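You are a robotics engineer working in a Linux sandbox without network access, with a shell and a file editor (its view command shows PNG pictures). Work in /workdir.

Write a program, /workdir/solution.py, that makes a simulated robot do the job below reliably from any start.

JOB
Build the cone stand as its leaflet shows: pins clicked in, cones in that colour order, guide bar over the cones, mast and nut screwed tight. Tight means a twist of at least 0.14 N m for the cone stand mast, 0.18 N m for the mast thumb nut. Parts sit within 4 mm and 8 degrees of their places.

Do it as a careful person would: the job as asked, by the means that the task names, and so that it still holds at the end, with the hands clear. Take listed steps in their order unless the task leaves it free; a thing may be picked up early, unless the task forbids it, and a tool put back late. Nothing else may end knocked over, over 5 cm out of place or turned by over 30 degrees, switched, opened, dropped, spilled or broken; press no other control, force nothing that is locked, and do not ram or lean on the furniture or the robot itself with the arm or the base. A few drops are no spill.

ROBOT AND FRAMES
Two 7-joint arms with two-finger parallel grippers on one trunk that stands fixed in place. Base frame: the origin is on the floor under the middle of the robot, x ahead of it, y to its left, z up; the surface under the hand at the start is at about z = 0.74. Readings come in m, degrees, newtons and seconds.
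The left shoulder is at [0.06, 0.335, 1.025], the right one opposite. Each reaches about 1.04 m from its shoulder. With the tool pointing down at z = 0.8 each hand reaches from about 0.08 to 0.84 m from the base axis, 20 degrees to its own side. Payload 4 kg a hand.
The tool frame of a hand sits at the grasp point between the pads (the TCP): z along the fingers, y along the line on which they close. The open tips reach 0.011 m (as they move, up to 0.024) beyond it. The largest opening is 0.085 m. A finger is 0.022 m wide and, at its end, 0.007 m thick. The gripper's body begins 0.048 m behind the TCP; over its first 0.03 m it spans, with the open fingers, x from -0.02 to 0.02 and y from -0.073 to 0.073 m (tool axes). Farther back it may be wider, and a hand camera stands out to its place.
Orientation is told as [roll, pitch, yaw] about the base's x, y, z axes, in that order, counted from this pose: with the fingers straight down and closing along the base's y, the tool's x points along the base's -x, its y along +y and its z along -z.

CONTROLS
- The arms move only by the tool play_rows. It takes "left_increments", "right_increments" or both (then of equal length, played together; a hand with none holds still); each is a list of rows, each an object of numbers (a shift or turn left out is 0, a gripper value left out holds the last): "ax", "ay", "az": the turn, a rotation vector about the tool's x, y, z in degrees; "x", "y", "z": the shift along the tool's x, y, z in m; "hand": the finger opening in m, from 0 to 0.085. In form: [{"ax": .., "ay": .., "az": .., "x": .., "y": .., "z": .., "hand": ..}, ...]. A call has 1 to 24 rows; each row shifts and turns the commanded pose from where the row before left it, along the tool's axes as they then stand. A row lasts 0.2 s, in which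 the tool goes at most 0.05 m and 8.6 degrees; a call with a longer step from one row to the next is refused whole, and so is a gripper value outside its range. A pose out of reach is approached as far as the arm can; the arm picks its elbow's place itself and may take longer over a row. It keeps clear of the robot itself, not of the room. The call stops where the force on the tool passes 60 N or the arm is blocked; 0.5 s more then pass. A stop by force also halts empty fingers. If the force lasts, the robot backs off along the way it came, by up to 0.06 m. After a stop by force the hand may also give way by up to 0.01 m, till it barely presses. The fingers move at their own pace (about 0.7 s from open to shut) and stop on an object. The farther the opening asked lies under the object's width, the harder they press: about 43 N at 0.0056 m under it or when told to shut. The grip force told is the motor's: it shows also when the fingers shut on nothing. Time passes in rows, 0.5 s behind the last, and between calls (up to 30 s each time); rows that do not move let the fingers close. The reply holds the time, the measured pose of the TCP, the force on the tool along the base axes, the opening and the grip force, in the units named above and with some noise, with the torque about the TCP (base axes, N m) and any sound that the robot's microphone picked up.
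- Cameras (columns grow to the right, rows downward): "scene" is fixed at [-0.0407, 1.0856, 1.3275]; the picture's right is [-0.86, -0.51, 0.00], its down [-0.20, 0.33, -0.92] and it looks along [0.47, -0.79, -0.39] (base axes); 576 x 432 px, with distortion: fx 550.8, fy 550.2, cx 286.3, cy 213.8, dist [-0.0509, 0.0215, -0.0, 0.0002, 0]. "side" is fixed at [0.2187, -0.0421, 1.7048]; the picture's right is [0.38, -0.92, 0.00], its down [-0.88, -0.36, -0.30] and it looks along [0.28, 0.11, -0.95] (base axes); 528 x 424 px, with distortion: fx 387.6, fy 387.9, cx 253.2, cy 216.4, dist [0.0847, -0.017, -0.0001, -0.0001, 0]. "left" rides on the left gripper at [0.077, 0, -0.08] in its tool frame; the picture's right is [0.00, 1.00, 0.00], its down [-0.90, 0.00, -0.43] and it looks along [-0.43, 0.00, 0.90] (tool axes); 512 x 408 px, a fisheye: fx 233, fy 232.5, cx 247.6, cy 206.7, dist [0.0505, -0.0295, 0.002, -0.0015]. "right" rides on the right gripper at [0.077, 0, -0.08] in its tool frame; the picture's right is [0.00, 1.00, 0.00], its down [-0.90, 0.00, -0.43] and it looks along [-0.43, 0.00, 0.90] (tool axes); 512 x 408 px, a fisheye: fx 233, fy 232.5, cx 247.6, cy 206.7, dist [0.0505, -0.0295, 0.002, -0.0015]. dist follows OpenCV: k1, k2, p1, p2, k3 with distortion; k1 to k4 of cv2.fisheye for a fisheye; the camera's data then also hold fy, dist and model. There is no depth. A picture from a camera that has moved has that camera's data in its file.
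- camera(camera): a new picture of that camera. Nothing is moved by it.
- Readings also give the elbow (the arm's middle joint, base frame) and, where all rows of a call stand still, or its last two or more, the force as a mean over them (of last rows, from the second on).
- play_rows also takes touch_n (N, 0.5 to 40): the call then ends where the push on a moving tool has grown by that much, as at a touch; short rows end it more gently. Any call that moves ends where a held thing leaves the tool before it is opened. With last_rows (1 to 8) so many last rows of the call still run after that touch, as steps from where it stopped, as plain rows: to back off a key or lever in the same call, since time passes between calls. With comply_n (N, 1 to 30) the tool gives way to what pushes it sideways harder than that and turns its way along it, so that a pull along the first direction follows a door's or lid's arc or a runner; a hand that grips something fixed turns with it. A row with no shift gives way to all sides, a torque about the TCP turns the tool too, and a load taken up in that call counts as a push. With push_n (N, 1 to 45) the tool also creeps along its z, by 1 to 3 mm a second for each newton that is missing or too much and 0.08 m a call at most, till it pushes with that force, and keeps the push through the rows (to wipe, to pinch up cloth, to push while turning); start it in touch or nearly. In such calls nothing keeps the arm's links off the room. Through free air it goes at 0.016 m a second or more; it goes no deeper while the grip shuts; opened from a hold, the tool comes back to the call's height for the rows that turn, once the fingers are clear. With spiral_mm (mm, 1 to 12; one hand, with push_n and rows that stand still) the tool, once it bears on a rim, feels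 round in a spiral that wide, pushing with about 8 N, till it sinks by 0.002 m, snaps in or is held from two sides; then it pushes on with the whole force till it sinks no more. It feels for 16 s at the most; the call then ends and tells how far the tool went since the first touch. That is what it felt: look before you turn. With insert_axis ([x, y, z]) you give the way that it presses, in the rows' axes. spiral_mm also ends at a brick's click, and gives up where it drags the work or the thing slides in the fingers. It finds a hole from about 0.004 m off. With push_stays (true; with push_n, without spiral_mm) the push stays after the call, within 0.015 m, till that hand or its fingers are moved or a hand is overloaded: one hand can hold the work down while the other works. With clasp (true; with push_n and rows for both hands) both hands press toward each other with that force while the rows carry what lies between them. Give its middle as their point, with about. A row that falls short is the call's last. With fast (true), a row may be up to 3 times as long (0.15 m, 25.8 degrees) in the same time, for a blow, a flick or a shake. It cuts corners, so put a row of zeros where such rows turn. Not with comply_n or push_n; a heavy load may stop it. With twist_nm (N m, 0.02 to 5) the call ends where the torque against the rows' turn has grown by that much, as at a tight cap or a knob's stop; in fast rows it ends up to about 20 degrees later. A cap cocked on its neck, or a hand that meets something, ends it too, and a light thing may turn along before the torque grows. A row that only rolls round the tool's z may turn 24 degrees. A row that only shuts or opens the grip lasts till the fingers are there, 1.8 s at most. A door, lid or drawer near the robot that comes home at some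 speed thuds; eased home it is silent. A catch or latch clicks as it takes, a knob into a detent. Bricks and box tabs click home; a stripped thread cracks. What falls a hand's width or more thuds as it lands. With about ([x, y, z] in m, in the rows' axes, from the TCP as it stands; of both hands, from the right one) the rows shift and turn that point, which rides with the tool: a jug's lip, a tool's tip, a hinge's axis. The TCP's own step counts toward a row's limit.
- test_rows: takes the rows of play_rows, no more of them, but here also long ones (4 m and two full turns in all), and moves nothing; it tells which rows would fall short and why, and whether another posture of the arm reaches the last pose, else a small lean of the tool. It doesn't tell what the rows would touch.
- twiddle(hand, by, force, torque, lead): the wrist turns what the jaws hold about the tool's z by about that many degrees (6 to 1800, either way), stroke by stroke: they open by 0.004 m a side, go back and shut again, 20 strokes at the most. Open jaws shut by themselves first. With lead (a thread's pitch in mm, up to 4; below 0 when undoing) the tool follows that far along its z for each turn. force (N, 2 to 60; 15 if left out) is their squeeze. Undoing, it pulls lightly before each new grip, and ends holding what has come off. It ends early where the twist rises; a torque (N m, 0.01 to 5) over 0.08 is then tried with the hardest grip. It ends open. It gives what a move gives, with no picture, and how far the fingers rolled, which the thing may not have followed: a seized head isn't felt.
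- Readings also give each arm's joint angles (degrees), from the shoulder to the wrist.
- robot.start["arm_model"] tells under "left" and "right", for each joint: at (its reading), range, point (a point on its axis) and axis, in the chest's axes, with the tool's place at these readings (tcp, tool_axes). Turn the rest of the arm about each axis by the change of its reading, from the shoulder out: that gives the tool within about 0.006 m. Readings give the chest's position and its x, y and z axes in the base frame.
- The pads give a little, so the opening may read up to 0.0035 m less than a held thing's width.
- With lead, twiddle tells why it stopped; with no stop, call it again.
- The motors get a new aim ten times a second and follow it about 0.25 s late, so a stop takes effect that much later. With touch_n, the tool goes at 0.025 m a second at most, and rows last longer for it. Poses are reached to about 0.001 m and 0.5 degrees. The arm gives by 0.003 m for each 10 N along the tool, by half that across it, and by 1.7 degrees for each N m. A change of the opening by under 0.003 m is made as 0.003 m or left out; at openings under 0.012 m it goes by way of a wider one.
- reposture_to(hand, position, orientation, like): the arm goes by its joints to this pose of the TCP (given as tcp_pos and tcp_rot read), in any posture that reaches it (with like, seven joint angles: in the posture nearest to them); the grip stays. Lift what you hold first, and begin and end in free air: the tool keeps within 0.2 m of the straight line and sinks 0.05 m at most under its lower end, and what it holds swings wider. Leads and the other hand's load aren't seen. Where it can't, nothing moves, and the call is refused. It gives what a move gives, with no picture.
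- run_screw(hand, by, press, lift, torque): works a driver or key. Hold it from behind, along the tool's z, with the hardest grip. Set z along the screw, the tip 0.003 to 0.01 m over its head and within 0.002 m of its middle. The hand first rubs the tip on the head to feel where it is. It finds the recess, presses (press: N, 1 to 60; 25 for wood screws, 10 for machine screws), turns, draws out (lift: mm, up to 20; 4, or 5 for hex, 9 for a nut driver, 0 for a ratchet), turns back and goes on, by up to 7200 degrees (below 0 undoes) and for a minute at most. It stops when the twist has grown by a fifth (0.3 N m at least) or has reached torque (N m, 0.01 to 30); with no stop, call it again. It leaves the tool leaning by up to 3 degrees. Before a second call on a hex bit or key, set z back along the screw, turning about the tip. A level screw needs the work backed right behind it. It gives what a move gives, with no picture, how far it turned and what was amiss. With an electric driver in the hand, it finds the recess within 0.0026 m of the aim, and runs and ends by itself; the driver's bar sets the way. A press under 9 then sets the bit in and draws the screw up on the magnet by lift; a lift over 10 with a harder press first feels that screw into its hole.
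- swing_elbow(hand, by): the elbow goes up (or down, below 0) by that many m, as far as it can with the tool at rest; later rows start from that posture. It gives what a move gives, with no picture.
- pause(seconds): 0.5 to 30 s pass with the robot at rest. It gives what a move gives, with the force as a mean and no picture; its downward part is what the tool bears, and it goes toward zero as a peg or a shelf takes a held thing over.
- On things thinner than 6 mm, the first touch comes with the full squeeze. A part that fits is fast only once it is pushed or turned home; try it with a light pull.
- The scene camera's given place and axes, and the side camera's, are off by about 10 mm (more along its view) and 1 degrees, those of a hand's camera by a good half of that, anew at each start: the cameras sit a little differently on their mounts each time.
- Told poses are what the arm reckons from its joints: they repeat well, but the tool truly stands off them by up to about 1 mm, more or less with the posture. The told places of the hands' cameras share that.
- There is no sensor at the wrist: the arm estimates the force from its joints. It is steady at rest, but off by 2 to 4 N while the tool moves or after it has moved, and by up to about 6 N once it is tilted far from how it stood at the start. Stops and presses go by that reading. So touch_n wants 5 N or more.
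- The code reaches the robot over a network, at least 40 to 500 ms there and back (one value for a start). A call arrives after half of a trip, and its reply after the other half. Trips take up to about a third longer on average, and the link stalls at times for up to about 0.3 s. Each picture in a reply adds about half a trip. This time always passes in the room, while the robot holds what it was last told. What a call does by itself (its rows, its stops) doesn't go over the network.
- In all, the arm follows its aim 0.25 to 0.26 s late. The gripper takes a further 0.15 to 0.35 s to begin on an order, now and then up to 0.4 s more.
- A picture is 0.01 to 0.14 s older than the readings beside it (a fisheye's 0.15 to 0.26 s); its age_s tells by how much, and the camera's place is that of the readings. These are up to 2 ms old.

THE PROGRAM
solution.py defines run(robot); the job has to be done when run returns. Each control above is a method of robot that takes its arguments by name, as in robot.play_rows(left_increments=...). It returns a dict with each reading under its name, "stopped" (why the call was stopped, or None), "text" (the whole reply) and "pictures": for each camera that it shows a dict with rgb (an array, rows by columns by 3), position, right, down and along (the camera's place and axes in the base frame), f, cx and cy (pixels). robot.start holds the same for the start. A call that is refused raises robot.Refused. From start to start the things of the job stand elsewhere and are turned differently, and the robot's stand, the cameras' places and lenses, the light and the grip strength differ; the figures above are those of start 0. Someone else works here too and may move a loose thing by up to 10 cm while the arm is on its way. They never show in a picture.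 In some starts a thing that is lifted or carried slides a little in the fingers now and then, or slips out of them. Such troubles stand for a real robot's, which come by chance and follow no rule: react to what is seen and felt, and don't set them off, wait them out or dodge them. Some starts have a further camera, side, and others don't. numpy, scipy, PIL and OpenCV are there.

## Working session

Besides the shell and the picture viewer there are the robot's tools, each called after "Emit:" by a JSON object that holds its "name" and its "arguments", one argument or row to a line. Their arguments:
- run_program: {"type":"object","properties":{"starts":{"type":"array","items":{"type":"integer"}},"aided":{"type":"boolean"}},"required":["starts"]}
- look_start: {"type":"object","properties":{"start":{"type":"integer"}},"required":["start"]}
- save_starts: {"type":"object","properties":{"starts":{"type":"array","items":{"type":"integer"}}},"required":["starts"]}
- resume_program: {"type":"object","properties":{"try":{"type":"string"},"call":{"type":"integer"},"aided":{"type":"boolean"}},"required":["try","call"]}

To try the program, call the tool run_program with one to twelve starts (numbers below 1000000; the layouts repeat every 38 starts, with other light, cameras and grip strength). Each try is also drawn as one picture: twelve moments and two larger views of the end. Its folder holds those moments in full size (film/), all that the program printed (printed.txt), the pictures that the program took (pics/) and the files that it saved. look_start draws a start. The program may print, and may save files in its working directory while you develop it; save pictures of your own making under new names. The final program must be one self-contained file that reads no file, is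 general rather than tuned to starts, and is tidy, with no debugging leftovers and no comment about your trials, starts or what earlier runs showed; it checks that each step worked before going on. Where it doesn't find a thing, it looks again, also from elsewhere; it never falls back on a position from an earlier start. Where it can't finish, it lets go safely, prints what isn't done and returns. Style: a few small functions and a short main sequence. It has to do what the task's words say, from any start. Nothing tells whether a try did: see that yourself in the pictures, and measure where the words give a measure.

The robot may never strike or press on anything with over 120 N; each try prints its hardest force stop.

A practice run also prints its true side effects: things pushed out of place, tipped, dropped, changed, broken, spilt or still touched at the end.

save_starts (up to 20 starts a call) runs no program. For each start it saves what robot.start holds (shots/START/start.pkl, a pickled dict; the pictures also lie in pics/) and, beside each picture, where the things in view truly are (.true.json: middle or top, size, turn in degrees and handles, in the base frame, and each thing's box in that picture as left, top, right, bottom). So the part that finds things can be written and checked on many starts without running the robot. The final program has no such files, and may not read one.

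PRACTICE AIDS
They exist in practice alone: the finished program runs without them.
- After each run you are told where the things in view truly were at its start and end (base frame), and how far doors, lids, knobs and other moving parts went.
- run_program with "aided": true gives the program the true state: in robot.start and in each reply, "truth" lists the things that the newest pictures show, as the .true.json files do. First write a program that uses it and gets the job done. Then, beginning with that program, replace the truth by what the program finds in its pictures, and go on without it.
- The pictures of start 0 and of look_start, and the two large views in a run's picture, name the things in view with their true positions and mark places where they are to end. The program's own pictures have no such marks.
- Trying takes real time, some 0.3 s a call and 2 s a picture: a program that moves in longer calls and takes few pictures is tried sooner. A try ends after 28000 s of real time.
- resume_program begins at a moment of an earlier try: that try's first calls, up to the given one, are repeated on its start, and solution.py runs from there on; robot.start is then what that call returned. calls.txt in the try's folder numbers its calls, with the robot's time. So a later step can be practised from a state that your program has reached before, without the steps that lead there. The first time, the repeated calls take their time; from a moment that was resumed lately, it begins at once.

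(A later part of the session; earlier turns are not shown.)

View /workdir/tmp/a.png

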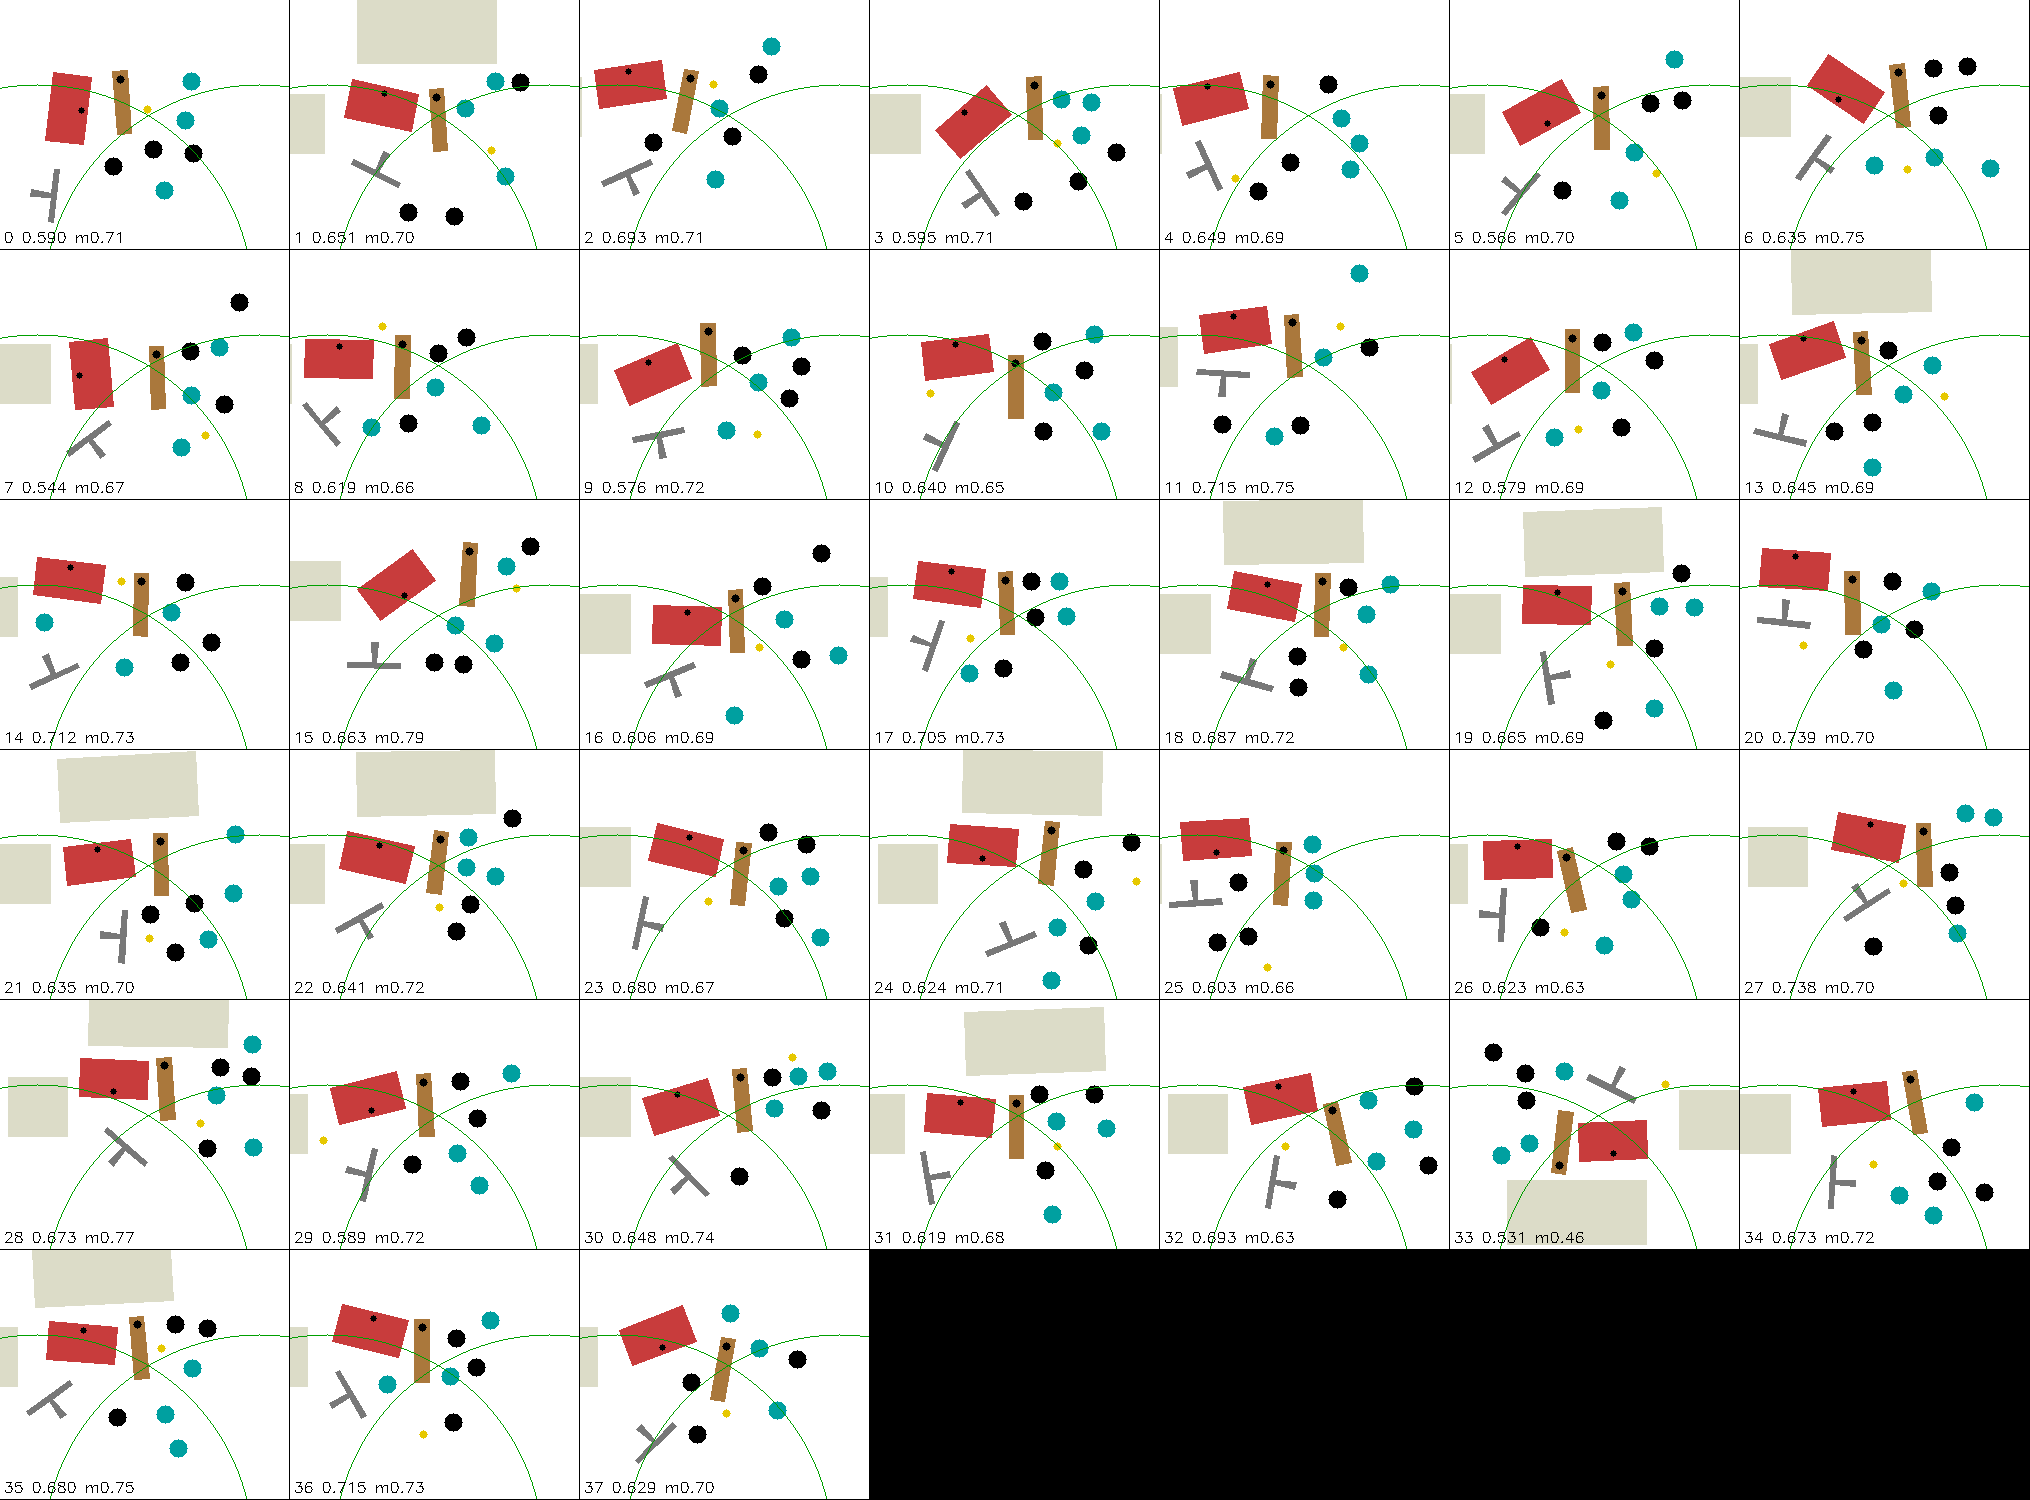

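```bash
cd /workdir; ls; ls dev runs tmp; cat dev/lib0.py; cat dev/cam.py
```

```text
dev
pics
runs
shots
solution.py
start0
tmp
truth.py
dev:
ba.py
cam.py
e1.py
e2.py
e3.py
e4.py
e5.py
e6.py
e7.py
e8.py
lib0.py
meas.py
meas2.py
plot.py
show.py

runs:
003_start0
004_start0
005_start0
006_start10
007_start10
008_start10
009_start10
010_start10
011_start0
012_start10
013_start10

tmp:
a.png
b.png
layouts.txt
m0.pkl
scene_0.png
scene_12.png
scene_24.png
scene_36.png
side_0.png
side_12.png
side_24.png
side_36.png
import numpy as np, cv2, pickle, time
from scipy.spatial.transform import Rotation as Rot
np.set_printoptions(suppress=True,precision=4,linewidth=200)
DOWN=np.diag([-1.,1.,-1.])
def rpy(r,p,y): return Rot.from_euler('xyz',[r,p,y],degrees=True).as_matrix()@DOWN
class Arm:
    def __init__(s,robot,side):
        s.robot=robot; s.side=side; s.note(robot.start)
    def note(s,r):
        s.r=r
        s.p=np.array(r[s.side+'_tcp_pos']); s.R=rpy(*r[s.side+'_tcp_rot'])
        s.F=np.array(r[s.side+'_contact_force']); s.w=r[s.side+'_grip_width']; s.q=r[s.side+'_joint angles']
        s.T=np.array(r[s.side+'_torque'])
        return r
    def rows(s,p,R=None,step=0.045,turn=8,n=None):
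        R=s.R if R is None else R
        d=np.array(p)-s.p; a=Rot.from_matrix(s.R.T@R).as_rotvec()
        n=n or max(1,int(np.ceil(max(np.linalg.norm(d)/step,np.degrees(np.linalg.norm(a))/turn))))
        out=[]
        for i in range(n):
            Ri=s.R@Rot.from_rotvec(a*i/n).as_matrix()
            out.append(dict(zip(['x','y','z','ax','ay','az'],map(float,[*(Ri.T@d/n),*np.degrees(a/n)]))))
        return out
    def play(s,rows,**k):
        for i in range(0,len(rows),24):
            r=s.note(s.robot.play_rows(**{s.side+'_increments':rows[i:i+24]},**k))
            if r['stopped']: print('stopped',r['stopped']); break
        return r
    def go(s,p,R=None,step=0.045,turn=8,n=None,**k):
        r=s.play(s.rows(p,R,step,turn,n),**k)
        print(s.side,'go',np.array(p),'err',(s.p-p)*1000,r[s.side+'_tcp_rot'],'F',s.F,'t',r['time'],list(r['pictures']))
        return r
    def grip(s,w):
        r=s.play([{'hand':w}]); print('grip',w,s.w,r[s.side+'_grasp_force'],'F',s.F); return r
    def snap(s,name,cam=None):
        r=s.robot.camera(camera=cam or s.side); s.camreply=r
        pic=r['pictures'][cam or s.side]
        pickle.dump(dict(pic=pic,p=s.p,R=s.R,w=s.w,truth=r.get('truth')),open(name+'.pkl','wb'))
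        return pic
def thing(r,name,near=None):
    T=[t for t in r['truth'] if t['name']==name]
    if near is not None: T.sort(key=lambda t:np.hypot(t['centre'][0]-near[0],t['centre'][1]-near[1]))
    return T[0] if T else None
def brief(r,side):
    keep=[l for l in r['text'].split('\n') if not l.startswith(('right' if side=='left' else 'left','chest',side+'_elbow'))]
    print(' | '.join(keep))
def tell(A,*names):
    r=A.robot.camera(camera='side'); r2=A.robot.camera(camera='scene')
    for n in names:
        T=[t for t in r['truth'] if n in t['name']] or [t for t in r2['truth'] if n in t['name']]
        for t in T: print('   T',t['name'],t['centre'],t['yaw'],'tilt',t['tilt'],t['foot_top_z'],{k:v for k,v in t.items() if k not in('name','centre','yaw','tilt','foot_top_z','size')})
def basepts(t):
    a=np.radians(t['yaw']); X=np.array([np.cos(a),np.sin(a),0]); Y=np.array([-np.sin(a),np.cos(a),0]); c=np.array(t['centre'][:2]+[0.756])
    return c+0.0385*Y,[c-0.0215*Y+k*0.07*X for k in(-1,0,1)]
def ori(psi,th): return Rot.from_euler('z',psi+180,degrees=True).as_matrix()@rpy(0,th,0)
def extra(r):
    return [l for l in r['text'].split('\n') if not l.startswith(('right','left_','chest','time','left joints'))]
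def shift(A,d,n=1,still=0,**k):
    e=A.R.T@np.array(d)/n
    return A.play([dict(x=e[0],y=e[1],z=e[2])]*n+[{}]*still,**k)
def press(A,xy,fmax,dz=0.003,v=True):
    tot=np.zeros(3); z0=A.p[2]
    for i in range(25):
        d=np.r_[xy-A.p[:2],-dz]; tot+=d
        r=shift(A,d,still=1)
        if v: print('  ',(A.p-[*xy,z0])*1000,A.F,A.w,extra(r))
        if 'snap' in r['text'] or A.F[2]>fmax: break
    shift(A,-tot+[0,0,A.p[2]-z0],2)
    return 'snap' in r['text']
def seek(A,P,z_rim,depth,sp=4,f=8):
    A.go([P[0],P[1],z_rim+0.006]); A.go([P[0],P[1],z_rim+0.005])
    r=A.go([P[0],P[1],z_rim-depth-0.004],step=0.004,touch_n=6)
    if A.p[2]>z_rim-0.002:
        r=A.play([{}]*2,push_n=f,spiral_mm=sp,insert_axis=list(A.R.T@[0,0,-1])); print('spiral',(A.p-[P[0],P[1],z_rim])*1000,A.F,r['time'],extra(r))
    print('depth',(z_rim-A.p[2])*1000)
import numpy as np, cv2, pickle
def project(pic,P):
    P=np.asarray(P,float); d=P-pic['position']
    x,y,z=d@pic['right'],d@pic['down'],d@pic['along']
    k=pic['dist']
    if pic['model']=='fisheye':
        r=np.hypot(x,y)+1e-12; t=np.arctan2(r,z)
        s=t*(1+k[0]*t**2+k[1]*t**4+k[2]*t**6+k[3]*t**8)/r
        u,v=x*s,y*s
    else:
        x,y=x/z,y/z; r2=x*x+y*y; s=1+k[0]*r2+k[1]*r2**2+k[4]*r2**3
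        u=x*s+2*k[2]*x*y+k[3]*(r2+2*x*x); v=y*s+k[2]*(r2+2*y*y)+2*k[3]*x*y
    return np.stack([pic['f']*u+pic['cx'],pic['fy']*v+pic['cy']],-1)
def rays(pic,uv):
    uv=np.asarray(uv,float); u=(uv[...,0]-pic['cx'])/pic['f']; v=(uv[...,1]-pic['cy'])/pic['fy']
    k=pic['dist']; r=np.hypot(u,v)+1e-12; t=r.copy()
    if pic['model']=='fisheye':
        for _ in range(12): t=r/(1+k[0]*t**2+k[1]*t**4+k[2]*t**6+k[3]*t**8)
        c=np.stack([u/r*np.sin(t),v/r*np.sin(t),np.cos(t)],-1)
    else:
        for _ in range(12): t=r/(1+k[0]*t**2+k[1]*t**4+k[4]*t**6)
        c=np.stack([u/r*t,v/r*t,np.ones_like(t)],-1); c/=np.linalg.norm(c,axis=-1,keepdims=True)
    return c@np.array([pic['right'],pic['down'],pic['along']])
def onplane(pic,uv,z):
    d=rays(pic,uv); return pic['position']+d*((z-pic['position'][2])/d[...,2])[...,None]
def sample(pic,P,interp=cv2.INTER_CUBIC):
    uv=project(pic,P).astype(np.float32)
    return cv2.remap(pic['rgb'],uv[...,0],uv[...,1],interp)
def plane(pic,o,a,b,w,h,res):
    """picture of the plane through o (its middle) with right a and down b"""
    U,V=np.meshgrid((np.arange(int(w/res))+.5)*res-w/2,(np.arange(int(h/res))+.5)*res-h/2)
    return sample(pic,np.array(o)+U[...,None]*np.array(a)+V[...,None]*np.array(b))
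def save(name,rgb): cv2.imwrite(name,np.ascontiguousarray(rgb[:,:,::-1]))
def load(f): return pickle.load(open(f,'rb'))
```

```bash
cd /workdir; cat tmp/layouts.txt | head -80; cat truth.py; cat dev/ba.py; cat dev/show.py; cat dev/plot.py
```

```text
== 0 ['scene', 'right', 'left', 'side'] [0.4144, 0.1989, 1.0875] [0.4372, -0.1414, 1.0791] [0.0002, 0.0, 1.0247] [-0.0407  1.0856  1.3275]
    cone holder [(0.504, -0.136), (0.518, -0.015), (0.465, 0.105)] [0.054, 0.051, 0.045] [0.74, 0.785]
    cone stand base [(0.64, 0.242, 173.0)] [0.206, 0.115, 0.016] [0.74, 0.756]
    cone stand mast [(0.729, 0.084, -86.0)] [0.026, 0.025, 0.226] [0.756, 0.982]
    hemming thread cone [(0.722, -0.131), (0.606, -0.113), (0.392, -0.048)] [0.054, 0.051, 0.098] [0.74, 0.838]
    mast thumb nut [(0.638, 0.003, 75.0)] [0.026, 0.025, 0.015] [0.74, 0.755]
    pin block [(0.66, 0.08, -86.0)] [0.044, 0.19, 0.026] [0.74, 0.766]
    spool pin 3 [0.012, 0.012, 0.08]
    thread guide bar [(0.381, 0.317, -7.0)] [0.16, 0.078, 0.012] [0.74, 0.752]
== 1 ['scene', 'right', 'left', 'side'] [0.4314, 0.1579, 1.0555] [0.5139, -0.1771, 0.9977] [-0.0, -0.0002, 1.0249] [0.371  0.8526 1.1674]
    cone holder [(0.327, 0.092), (0.313, -0.049), (0.72, -0.249)] [0.054, 0.051, 0.045] [0.74, 0.785]
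    cone stand base [(0.65, 0.172, -102.0)] [0.206, 0.115, 0.016] [0.74, 0.756]
    cone stand leaflet [(0.874, 0.035, -90.0)] [0.42, 0.193, 0.265] [0.74, 1.005]
    cone stand mast [(0.676, 0.005, -86.0)] [0.026, 0.025, 0.226] [0.756, 0.982]
    hemming thread cone [(0.724, -0.173), (0.641, -0.082), (0.435, -0.204)] [0.054, 0.051, 0.098] [0.74, 0.838]
    mast thumb nut [(0.515, -0.16, 100.0)] [0.026, 0.025, 0.015] [0.74, 0.755]
    pin block [(0.606, 0.0, -86.0)] [0.044, 0.19, 0.026] [0.74, 0.766]
    quilt block frame [(0.595, 0.435, -90.0)] [0.179, 0.179, 0.018] [0.74, 0.758]
    spool pin 3 [0.012, 0.012, 0.08]
    thread guide bar [(0.471, 0.176, -116.0)] [0.16, 0.078, 0.012] [0.74, 0.752]
== 2 ['scene', 'right', 'left', 'side'] [0.5611, 0.5002, 0.9823] [0.4817, -0.5482, 1.0578] [0.0, 0.0, 1.0249] [-0.2935  0.9204  1.3825]
    cone holder [(0.556, -0.011), (0.537, 0.227), (0.744, -0.091)] [0.054, 0.051, 0.045] [0.74, 0.785]
    cone stand base [(0.714, 0.297, -82.0)] [0.206, 0.115, 0.016] [0.74, 0.756]
    cone stand mast [(0.732, 0.116, -101.0)] [0.026, 0.025, 0.226] [0.756, 0.982]
    hemming thread cone [(0.83, -0.129), (0.641, 0.027), (0.425, 0.039)] [0.054, 0.051, 0.098] [0.74, 0.838]
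    mast thumb nut [(0.714, 0.044, 33.0)] [0.026, 0.025, 0.015] [0.74, 0.755]
    quilt block frame [(0.645, 0.535, -90.0)] [0.179, 0.179, 0.018] [0.74, 0.758]
    spool pin 3 [0.012, 0.012, 0.08]
    square patch [(0.545, 0.685, -90.0)] [0.03, 0.03, 0.026] [0.74, 0.766]
    strip patch [(0.695, 0.685, -90.0)] [0.03, 0.15, 0.026] [0.74, 0.766]
    thread guide bar [(0.417, 0.295, 114.0)] [0.16, 0.078, 0.012] [0.74, 0.752]
== 3 ['scene', 'right', 'left', 'side'] [0.4363, 0.1453, 1.0792] [0.4709, -0.2703, 1.0589] [-0.0001, -0.0, 1.0247] [0.1888 0.7183 1.1706]
    cone holder [(0.358, -0.014), (0.42, -0.181), (0.507, -0.297)] [0.054, 0.051, 0.045] [0.74, 0.785]
    cone stand base [(0.6, 0.137, -49.0)] [0.206, 0.115, 0.016] [0.74, 0.756]
    cone stand mast [(0.712, -0.048, -89.0)] [0.026, 0.025, 0.226] [0.756, 0.982]
    hemming thread cone [(0.659, -0.22), (0.668, -0.13), (0.558, -0.19)] [0.054, 0.051, 0.098] [0.74, 0.838]
    mast thumb nut [(0.536, -0.119, -159.0)] [0.026, 0.025, 0.015] [0.74, 0.755]
    pin block [(0.642, -0.049, -89.0)] [0.044, 0.19, 0.026] [0.74, 0.766]
    quilt block frame [(0.595, 0.385, -90.0)] [0.179, 0.179, 0.018] [0.74, 0.758]
    spool pin 3 [0.012, 0.012, 0.08]
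    thread guide bar [(0.368, 0.135, 34.0)] [0.16, 0.078, 0.012] [0.74, 0.752]
== 4 ['scene', 'right', 'left', 'side'] [0.4705, 0.4442, 1.025] [0.4476, -0.1077, 1.0614] [0.0001, -0.0001, 1.0249] [0.0679 0.8305 1.1715]
    cone holder [(0.39, 0.153), (0.479, 0.054), (0.713, -0.06)] [0.054, 0.051, 0.045] [0.74, 0.785]
    cone stand base [(0.671, 0.296, -76.0)] [0.206, 0.115, 0.016] [0.74, 0.756]
    cone stand mast [(0.715, 0.114, -92.0)] [0.026, 0.025, 0.226] [0.756, 0.982]
    hemming thread cone [(0.611, -0.101), (0.535, -0.154), (0.455, -0.126)] [0.054, 0.051, 0.098] [0.74, 0.838]
    mast thumb nut [(0.43, 0.221, 66.0)] [0.026, 0.025, 0.015] [0.74, 0.755]
    quilt block frame [(0.595, 0.535, -90.0)] [0.179, 0.179, 0.018] [0.74, 0.758]
    spool pin 3 [0.012, 0.012, 0.08]
    square patch [(0.495, 0.685, -90.0)] [0.03, 0.03, 0.026] [0.74, 0.766]
    strip patch [(0.645, 0.685, -90.0)] [0.03, 0.15, 0.026] [0.74, 0.766]
    thread guide bar [(0.455, 0.33, 25.0)] [0.16, 0.078, 0.012] [0.74, 0.752]
== 5 ['scene', 'right', 'left', 'side'] [0.49, 0.2359, 1.0348] [0.4329, -0.1539, 1.0506] [-0.0, 0.0001, 1.025] [ 0.1973 -0.7226  1.2553]
    cone holder [(0.392, 0.108), (0.657, -0.159), (0.664, -0.254)] [0.054, 0.051, 0.045] [0.74, 0.785]
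    cone stand base [(0.63, 0.173, 119.0)] [0.206, 0.115, 0.016] [0.74, 0.756]
    cone stand mast [(0.681, -0.008, -89.0)] [0.026, 0.025, 0.226] [0.756, 0.982]
    hemming thread cone [(0.509, -0.108), (0.789, -0.231), (0.363, -0.063)] [0.054, 0.051, 0.098] [0.74, 0.838]
    mast thumb nut [(0.445, -0.176, -172.0)] [0.026, 0.025, 0.015] [0.74, 0.755]
    pin block [(0.611, -0.01, -89.0)] [0.044, 0.19, 0.026] [0.74, 0.766]
    quilt block frame [(0.595, 0.435, -90.0)] [0.179, 0.179, 0.018] [0.74, 0.758]
    spool pin 3 [0.012, 0.012, 0.08]
    thread guide bar [(0.402, 0.259, -41.0)] [0.16, 0.078, 0.012] [0.74, 0.752]
== 6 ['scene', 'right', 'left', 'side'] [0.4741, 0.265, 1.0292] [0.5192, -0.1595, 0.9842] [-0.0, -0.0001, 1.0249] [ 0.1961 -0.8124  1.096 ]
    cone holder [(0.767, -0.238), (0.762, -0.136), (0.619, -0.15)] [0.054, 0.051, 0.045] [0.74, 0.785]
    cone stand base [(0.7, 0.129, 56.0)] [0.206, 0.115, 0.016] [0.74, 0.756]
    cone stand mast [(0.749, -0.029, -84.0)] [0.026, 0.025, 0.226] [0.756, 0.982]
    hemming thread cone [(0.492, -0.139), (0.458, -0.31), (0.47, 0.043)] [0.054, 0.051, 0.098] [0.74, 0.838]
    mast thumb nut [(0.456, -0.059, 21.0)] [0.026, 0.025, 0.015] [0.74, 0.755]
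    pin block [(0.68, -0.036, -84.0)] [0.044, 0.19, 0.026] [0.74, 0.766]
    quilt block frame [(0.645, 0.385, -90.0)] [0.179, 0.179, 0.018] [0.74, 0.758]
    spool pin 3 [0.012, 0.012, 0.08]
    square patch [(0.545, 0.535, -90.0)] [0.03, 0.03, 0.026] [0.74, 0.766]
    thread guide bar [(0.474, 0.202, 144.0)] [0.16, 0.078, 0.012] [0.74, 0.752]
== 7 ['scene', 'right', 'left', 'side'] [0.43, 0.1621, 1.0775] [0.4939, -0.228, 1.0292] [-0.0001, 0.0, 1.0246] [0.4688 0.7747 1.0552]
    cone holder [(0.502, -0.23), (0.811, -0.276), (0.662, -0.127)] [0.054, 0.051, 0.045] [0.74, 0.785]
    cone stand base [(0.593, 0.172, 5.0)] [0.206, 0.115, 0.016] [0.74, 0.756]
    cone stand mast [(0.653, -0.025, -88.0)] [0.026, 0.025, 0.226] [0.756, 0.982]
    hemming thread cone [(0.373, -0.101), (0.528, -0.13), (0.674, -0.215)] [0.054, 0.051, 0.098] [0.74, 0.838]
    mast thumb nut [(0.407, -0.173, -171.0)] [0.026, 0.025, 0.015] [0.74, 0.755]
    pin block [(0.583, -0.028, -88.0)] [0.044, 0.19, 0.026] [0.74, 0.766]
import json,glob,os
def truth(s):
    out=[]
    for f in sorted(glob.glob(f'/workdir/shots/{s}/pics/*.true.json')):
        for t in json.load(open(f))['things']:
            if not any(o['name']==t['name'] and o['centre']==t['centre'] for o in out): out.append(t)
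    return out
import sys; sys.path.insert(0,'/workdir/dev')
from cam import *
from scipy.spatial.transform import Rotation as Rot
from scipy.optimize import least_squares
np.set_printoptions(suppress=True,precision=4,linewidth=200)
def corrected(pic,m):
    """m: shift (camera axes, m) and rotation vector (camera axes)"""
    C=np.array([pic['right'],pic['down'],pic['along']]).T
    u,_,v=np.linalg.svd(C); C=u@v
    q=dict(pic); q['position']=pic['position']+C@m[:3]; C=C@Rot.from_rotvec(m[3:6]).as_matrix()
    q['right'],q['down'],q['along']=C.T; return q
def ba(pics,verbose=True):
    sift=cv2.SIFT_create(contrastThreshold=0.015); F=[]
    for p in pics:
        g=cv2.cvtColor(p['rgb'],cv2.COLOR_RGB2GRAY)
        mask=np.full(g.shape,255,np.uint8); mask[250:,:175]=0; mask[250:,320:]=0; mask[355:]=0
        yy,xx=np.mgrid[:g.shape[0],:g.shape[1]]; mask[np.hypot(xx-p['cx'],yy-p['cy'])>240]=0
        k,d=sift.detectAndCompute(g,mask); F.append((np.array([x.pt for x in k])-0.25,d))
    M=[]
    for i in range(len(pics)):
        for j in range(i):
            if np.linalg.norm(pics[i]['position']-pics[j]['position'])<0.03: continue
            ms=[(a.queryIdx,a.trainIdx) for a,b in cv2.BFMatcher().knnMatch(F[i][1],F[j][1],k=2) if a.distance<0.75*b.distance]
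            if len(ms)>3: ms=np.array(ms); M.append((i,j,F[i][0][ms[:,0]],F[j][0][ms[:,1]]))
    def res(m):
        Q=[corrected(p,m) for p in pics]; out=[]
        for i,j,a,b in M:
            ra,rb=rays(Q[i],a),rays(Q[j],b); t=Q[i]['position']-Q[j]['position']
            na,nb=np.cross(t,ra),np.cross(t,rb)
            out.append(233*(na*rb).sum(1)/np.sqrt((na**2).sum(1)+(nb**2).sum(1)))
        return np.concatenate(out+[m[:3]/0.005*0.3,m[3:]/0.01*0.3])
    m=np.zeros(6)
    for sc in (3,1,0.4):
        r=least_squares(res,m,loss='cauchy',f_scale=sc,x_scale=0.005); m=r.x
    cov=np.linalg.inv(r.jac.T@r.jac)*0.3**2
    if verbose: print('n',len(r.fun),'inl',(abs(r.fun)<0.7).sum(),'med',np.median(abs(r.fun)),'mm',m[:3]*1000,'deg',np.degrees(m[3:]),'sd',np.sqrt(np.diag(cov))*[1000,1000,1000,57,57,57])
    return m
if __name__=='__main__':
    L=[load(f'runs/005_start0/l{i}.pkl')['pic'] for i in (0,1,2,3,4,5,6,7,10)]
    R=[load(f'runs/005_start0/r{i}.pkl')['pic'] for i in range(6)]
    mL=ba(L); mR=ba(R); pickle.dump((mL,mR),open('tmp/m0.pkl','wb'))
    ims=[]
    for i in (0,1,2):
        ims.append(plane(corrected(L[i],mL),[0.64,0.242,0.756],[np.cos(np.radians(173)),np.sin(np.radians(173)),0],[np.sin(np.radians(173)),-np.cos(np.radians(173)),0],0.24,0.14,0.0004))
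    for i in (3,4):
        ims.append(plane(corrected(L[i],mL),[0.381,0.317,0.752],[np.cos(np.radians(-7)),np.sin(np.radians(-7)),0],[np.sin(np.radians(-7)),-np.cos(np.radians(-7)),0],0.24,0.14,0.0004))
    ims.append(plane(corrected(R[4],mR),[0.66,0.08,0.766],[np.cos(np.radians(4)),np.sin(np.radians(4)),0],[np.sin(np.radians(4)),-np.cos(np.radians(4)),0],0.24,0.14,0.0004))
    for im in ims:
        im[::25,::5]=255; im[::5,::25]=255; im[175,:]=255; im[:,300]=255
    save('tmp/a.png',np.vstack([np.hstack(ims[:3]),np.hstack(ims[3:])]))
import sys; sys.path.insert(0,'/workdir/dev')
from cam import *
import glob
# show.py rundir cols scale names...
d=glob.glob('/workdir/runs/'+sys.argv[1]+'*')[0]; cols=int(sys.argv[2]); sc=float(sys.argv[3])
ims=[]
for n in sys.argv[4:]:
    if n.endswith('.png'): im=cv2.imread(glob.glob(f'{d}/**/{n}',recursive=True)[0])[:,:,::-1]; im=cv2.resize(im,(512,408))
    else: im=load(f'{d}/{n}.pkl')['pic']['rgb']
    im=cv2.resize(im,None,fx=sc,fy=sc,interpolation=cv2.INTER_CUBIC)
    im=(255*(im/255.)**0.75).astype(np.uint8)
    cv2.putText(im,n,(3,18),0,0.6,(255,255,0),2); ims.append(im)
while len(ims)%cols: ims.append(ims[0]*0)
save('/workdir/tmp/a.png',np.vstack([np.hstack(ims[i:i+cols]) for i in range(0,len(ims),cols)]))
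import sys; sys.path.insert(0,'/workdir')
from truth import truth
import numpy as np, cv2
ims=[]
for s in range(38):
    im=np.full((250,290,3),255,np.uint8); k=330
    px=lambda p:(int((0.45-p[1])*k),int((0.97-p[0])*k))
    def poly(c,yaw,pts,col):
        a=np.radians(yaw); R=np.array([[np.cos(a),-np.sin(a)],[np.sin(a),np.cos(a)]])
        cv2.fillPoly(im,[np.array([px(np.array(c[:2])+R@p) for p in pts])],col)
    box=lambda a,b:[(-a/2,-b/2),(a/2,-b/2),(a/2,b/2),(-a/2,b/2)]
    for t in truth(s):
        n=t['name'];c=t['centre']
        if 'base' in n:
            poly(c,t['yaw'],box(.206,.115),(60,60,200)); a=np.radians(t['yaw']); h=np.array(c[:2])+0.0385*np.array([-np.sin(a),np.cos(a)]); cv2.circle(im,px(h),3,(0,0,0),-1); d=np.hypot(h[0]-0.06,0.335-abs(h[1]))
        elif 'bar' in n: poly(c,t['yaw'],[(-.08,-.039),(.08,-.039),(.08,-.023),(.006,-.023),(.01,.039),(-.01,.039),(-.006,-.023),(-.08,-.023)],(120,120,120))
        elif 'holder' in n: cv2.circle(im,px(c),9,(0,0,0),-1)
        elif 'hemming' in n: cv2.circle(im,px(c),9,(160,160,0),-1)
        elif 'nut' in n: cv2.circle(im,px(c),4,(0,200,230),-1)
        elif 'mast' in n: m=c; dm=np.hypot(c[0]-0.06,0.335-abs(c[1])); yaw=t['yaw']
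        elif 'leaflet' in n or 'frame' in n: poly(c,t['yaw'],box(*t['size'][:2]),(200,220,220))
    poly(m,yaw,[(-.022,.025),(.022,.025),(.022,-.165),(-.022,-.165)],(60,120,170)); cv2.circle(im,px(m),4,(0,0,0),-1)
    for y in(.335,-.335): cv2.circle(im,px((0.06,y)),int(0.655*k),(0,160,0),1)
    cv2.putText(im,f'{s} {d:.3f} m{dm:.2f}',(3,242),0,0.5,(0,0,0),1); im[:,-1]=0; im[-1]=0
    ims.append(im)
ims+= [ims[0]*0]*4
cv2.imwrite('/workdir/tmp/a.png',np.vstack([np.hstack(ims[i:i+7]) for i in range(0,42,7)]))
```

```bash
cd /workdir; python dev/plot.py; cp tmp/a.png tmp/layouts.png; python dev/show.py 005 4 0.9 l0 l1 l2 l3 l5 l6 r0 r1 r2 r3 r4 r5; cat dev/e4.py | head -60
```

```text
def run(robot):
    L=Arm(robot,'left');R=Arm(robot,'right')
    for w in (0.04,0.0,0.04,0.0):
        L.grip(w); T=[]
        for i in range(30):
            r=L.play([{'az':2},{},{}]); T.append(L.T[2])
        print(w,np.array(T),np.mean(T),np.std(T)); L.grip(0.04); tell(L,'stand mast','base')
        L.play([{'az':-20}]*3)
    # the sleeve from the side
    L.play([{'z':-0.04}]); L.grip(0.06)
    L.go([0.6,0.22,1.0],rpy(0,0,160))
    def ori(psi,th): return Rot.from_euler('z',psi+180,degrees=True).as_matrix()@rpy(0,th,0)
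    L.go([0.6,0.192,0.86],ori(20,65)); L.go([0.64,0.192,0.80],ori(20,65)); L.go([0.688-0.008,0.192-0.003,0.780]); L.snap('b0'); L.grip(0); L.snap('b1')
    ax=L.R.T@np.array([0,0,-1.]); ab=L.R.T@(np.array([0.688,0.192,0.78])-L.p)
    print(L.T)
    for i in range(16):
        r=L.play([dict(ax=2*ax[0],ay=2*ax[1],az=2*ax[2]),{},{}],about=list(ab)); print(r['left_tcp_rot'],L.T,L.F,r['text'].split('\n')[-1][:60] if 'chest' not in r['text'].split('\n')[-1] else '')
        if i%4==3: tell(L,'stand mast','base')
    L.grip(0.06); tell(L,'stand mast','base')
```

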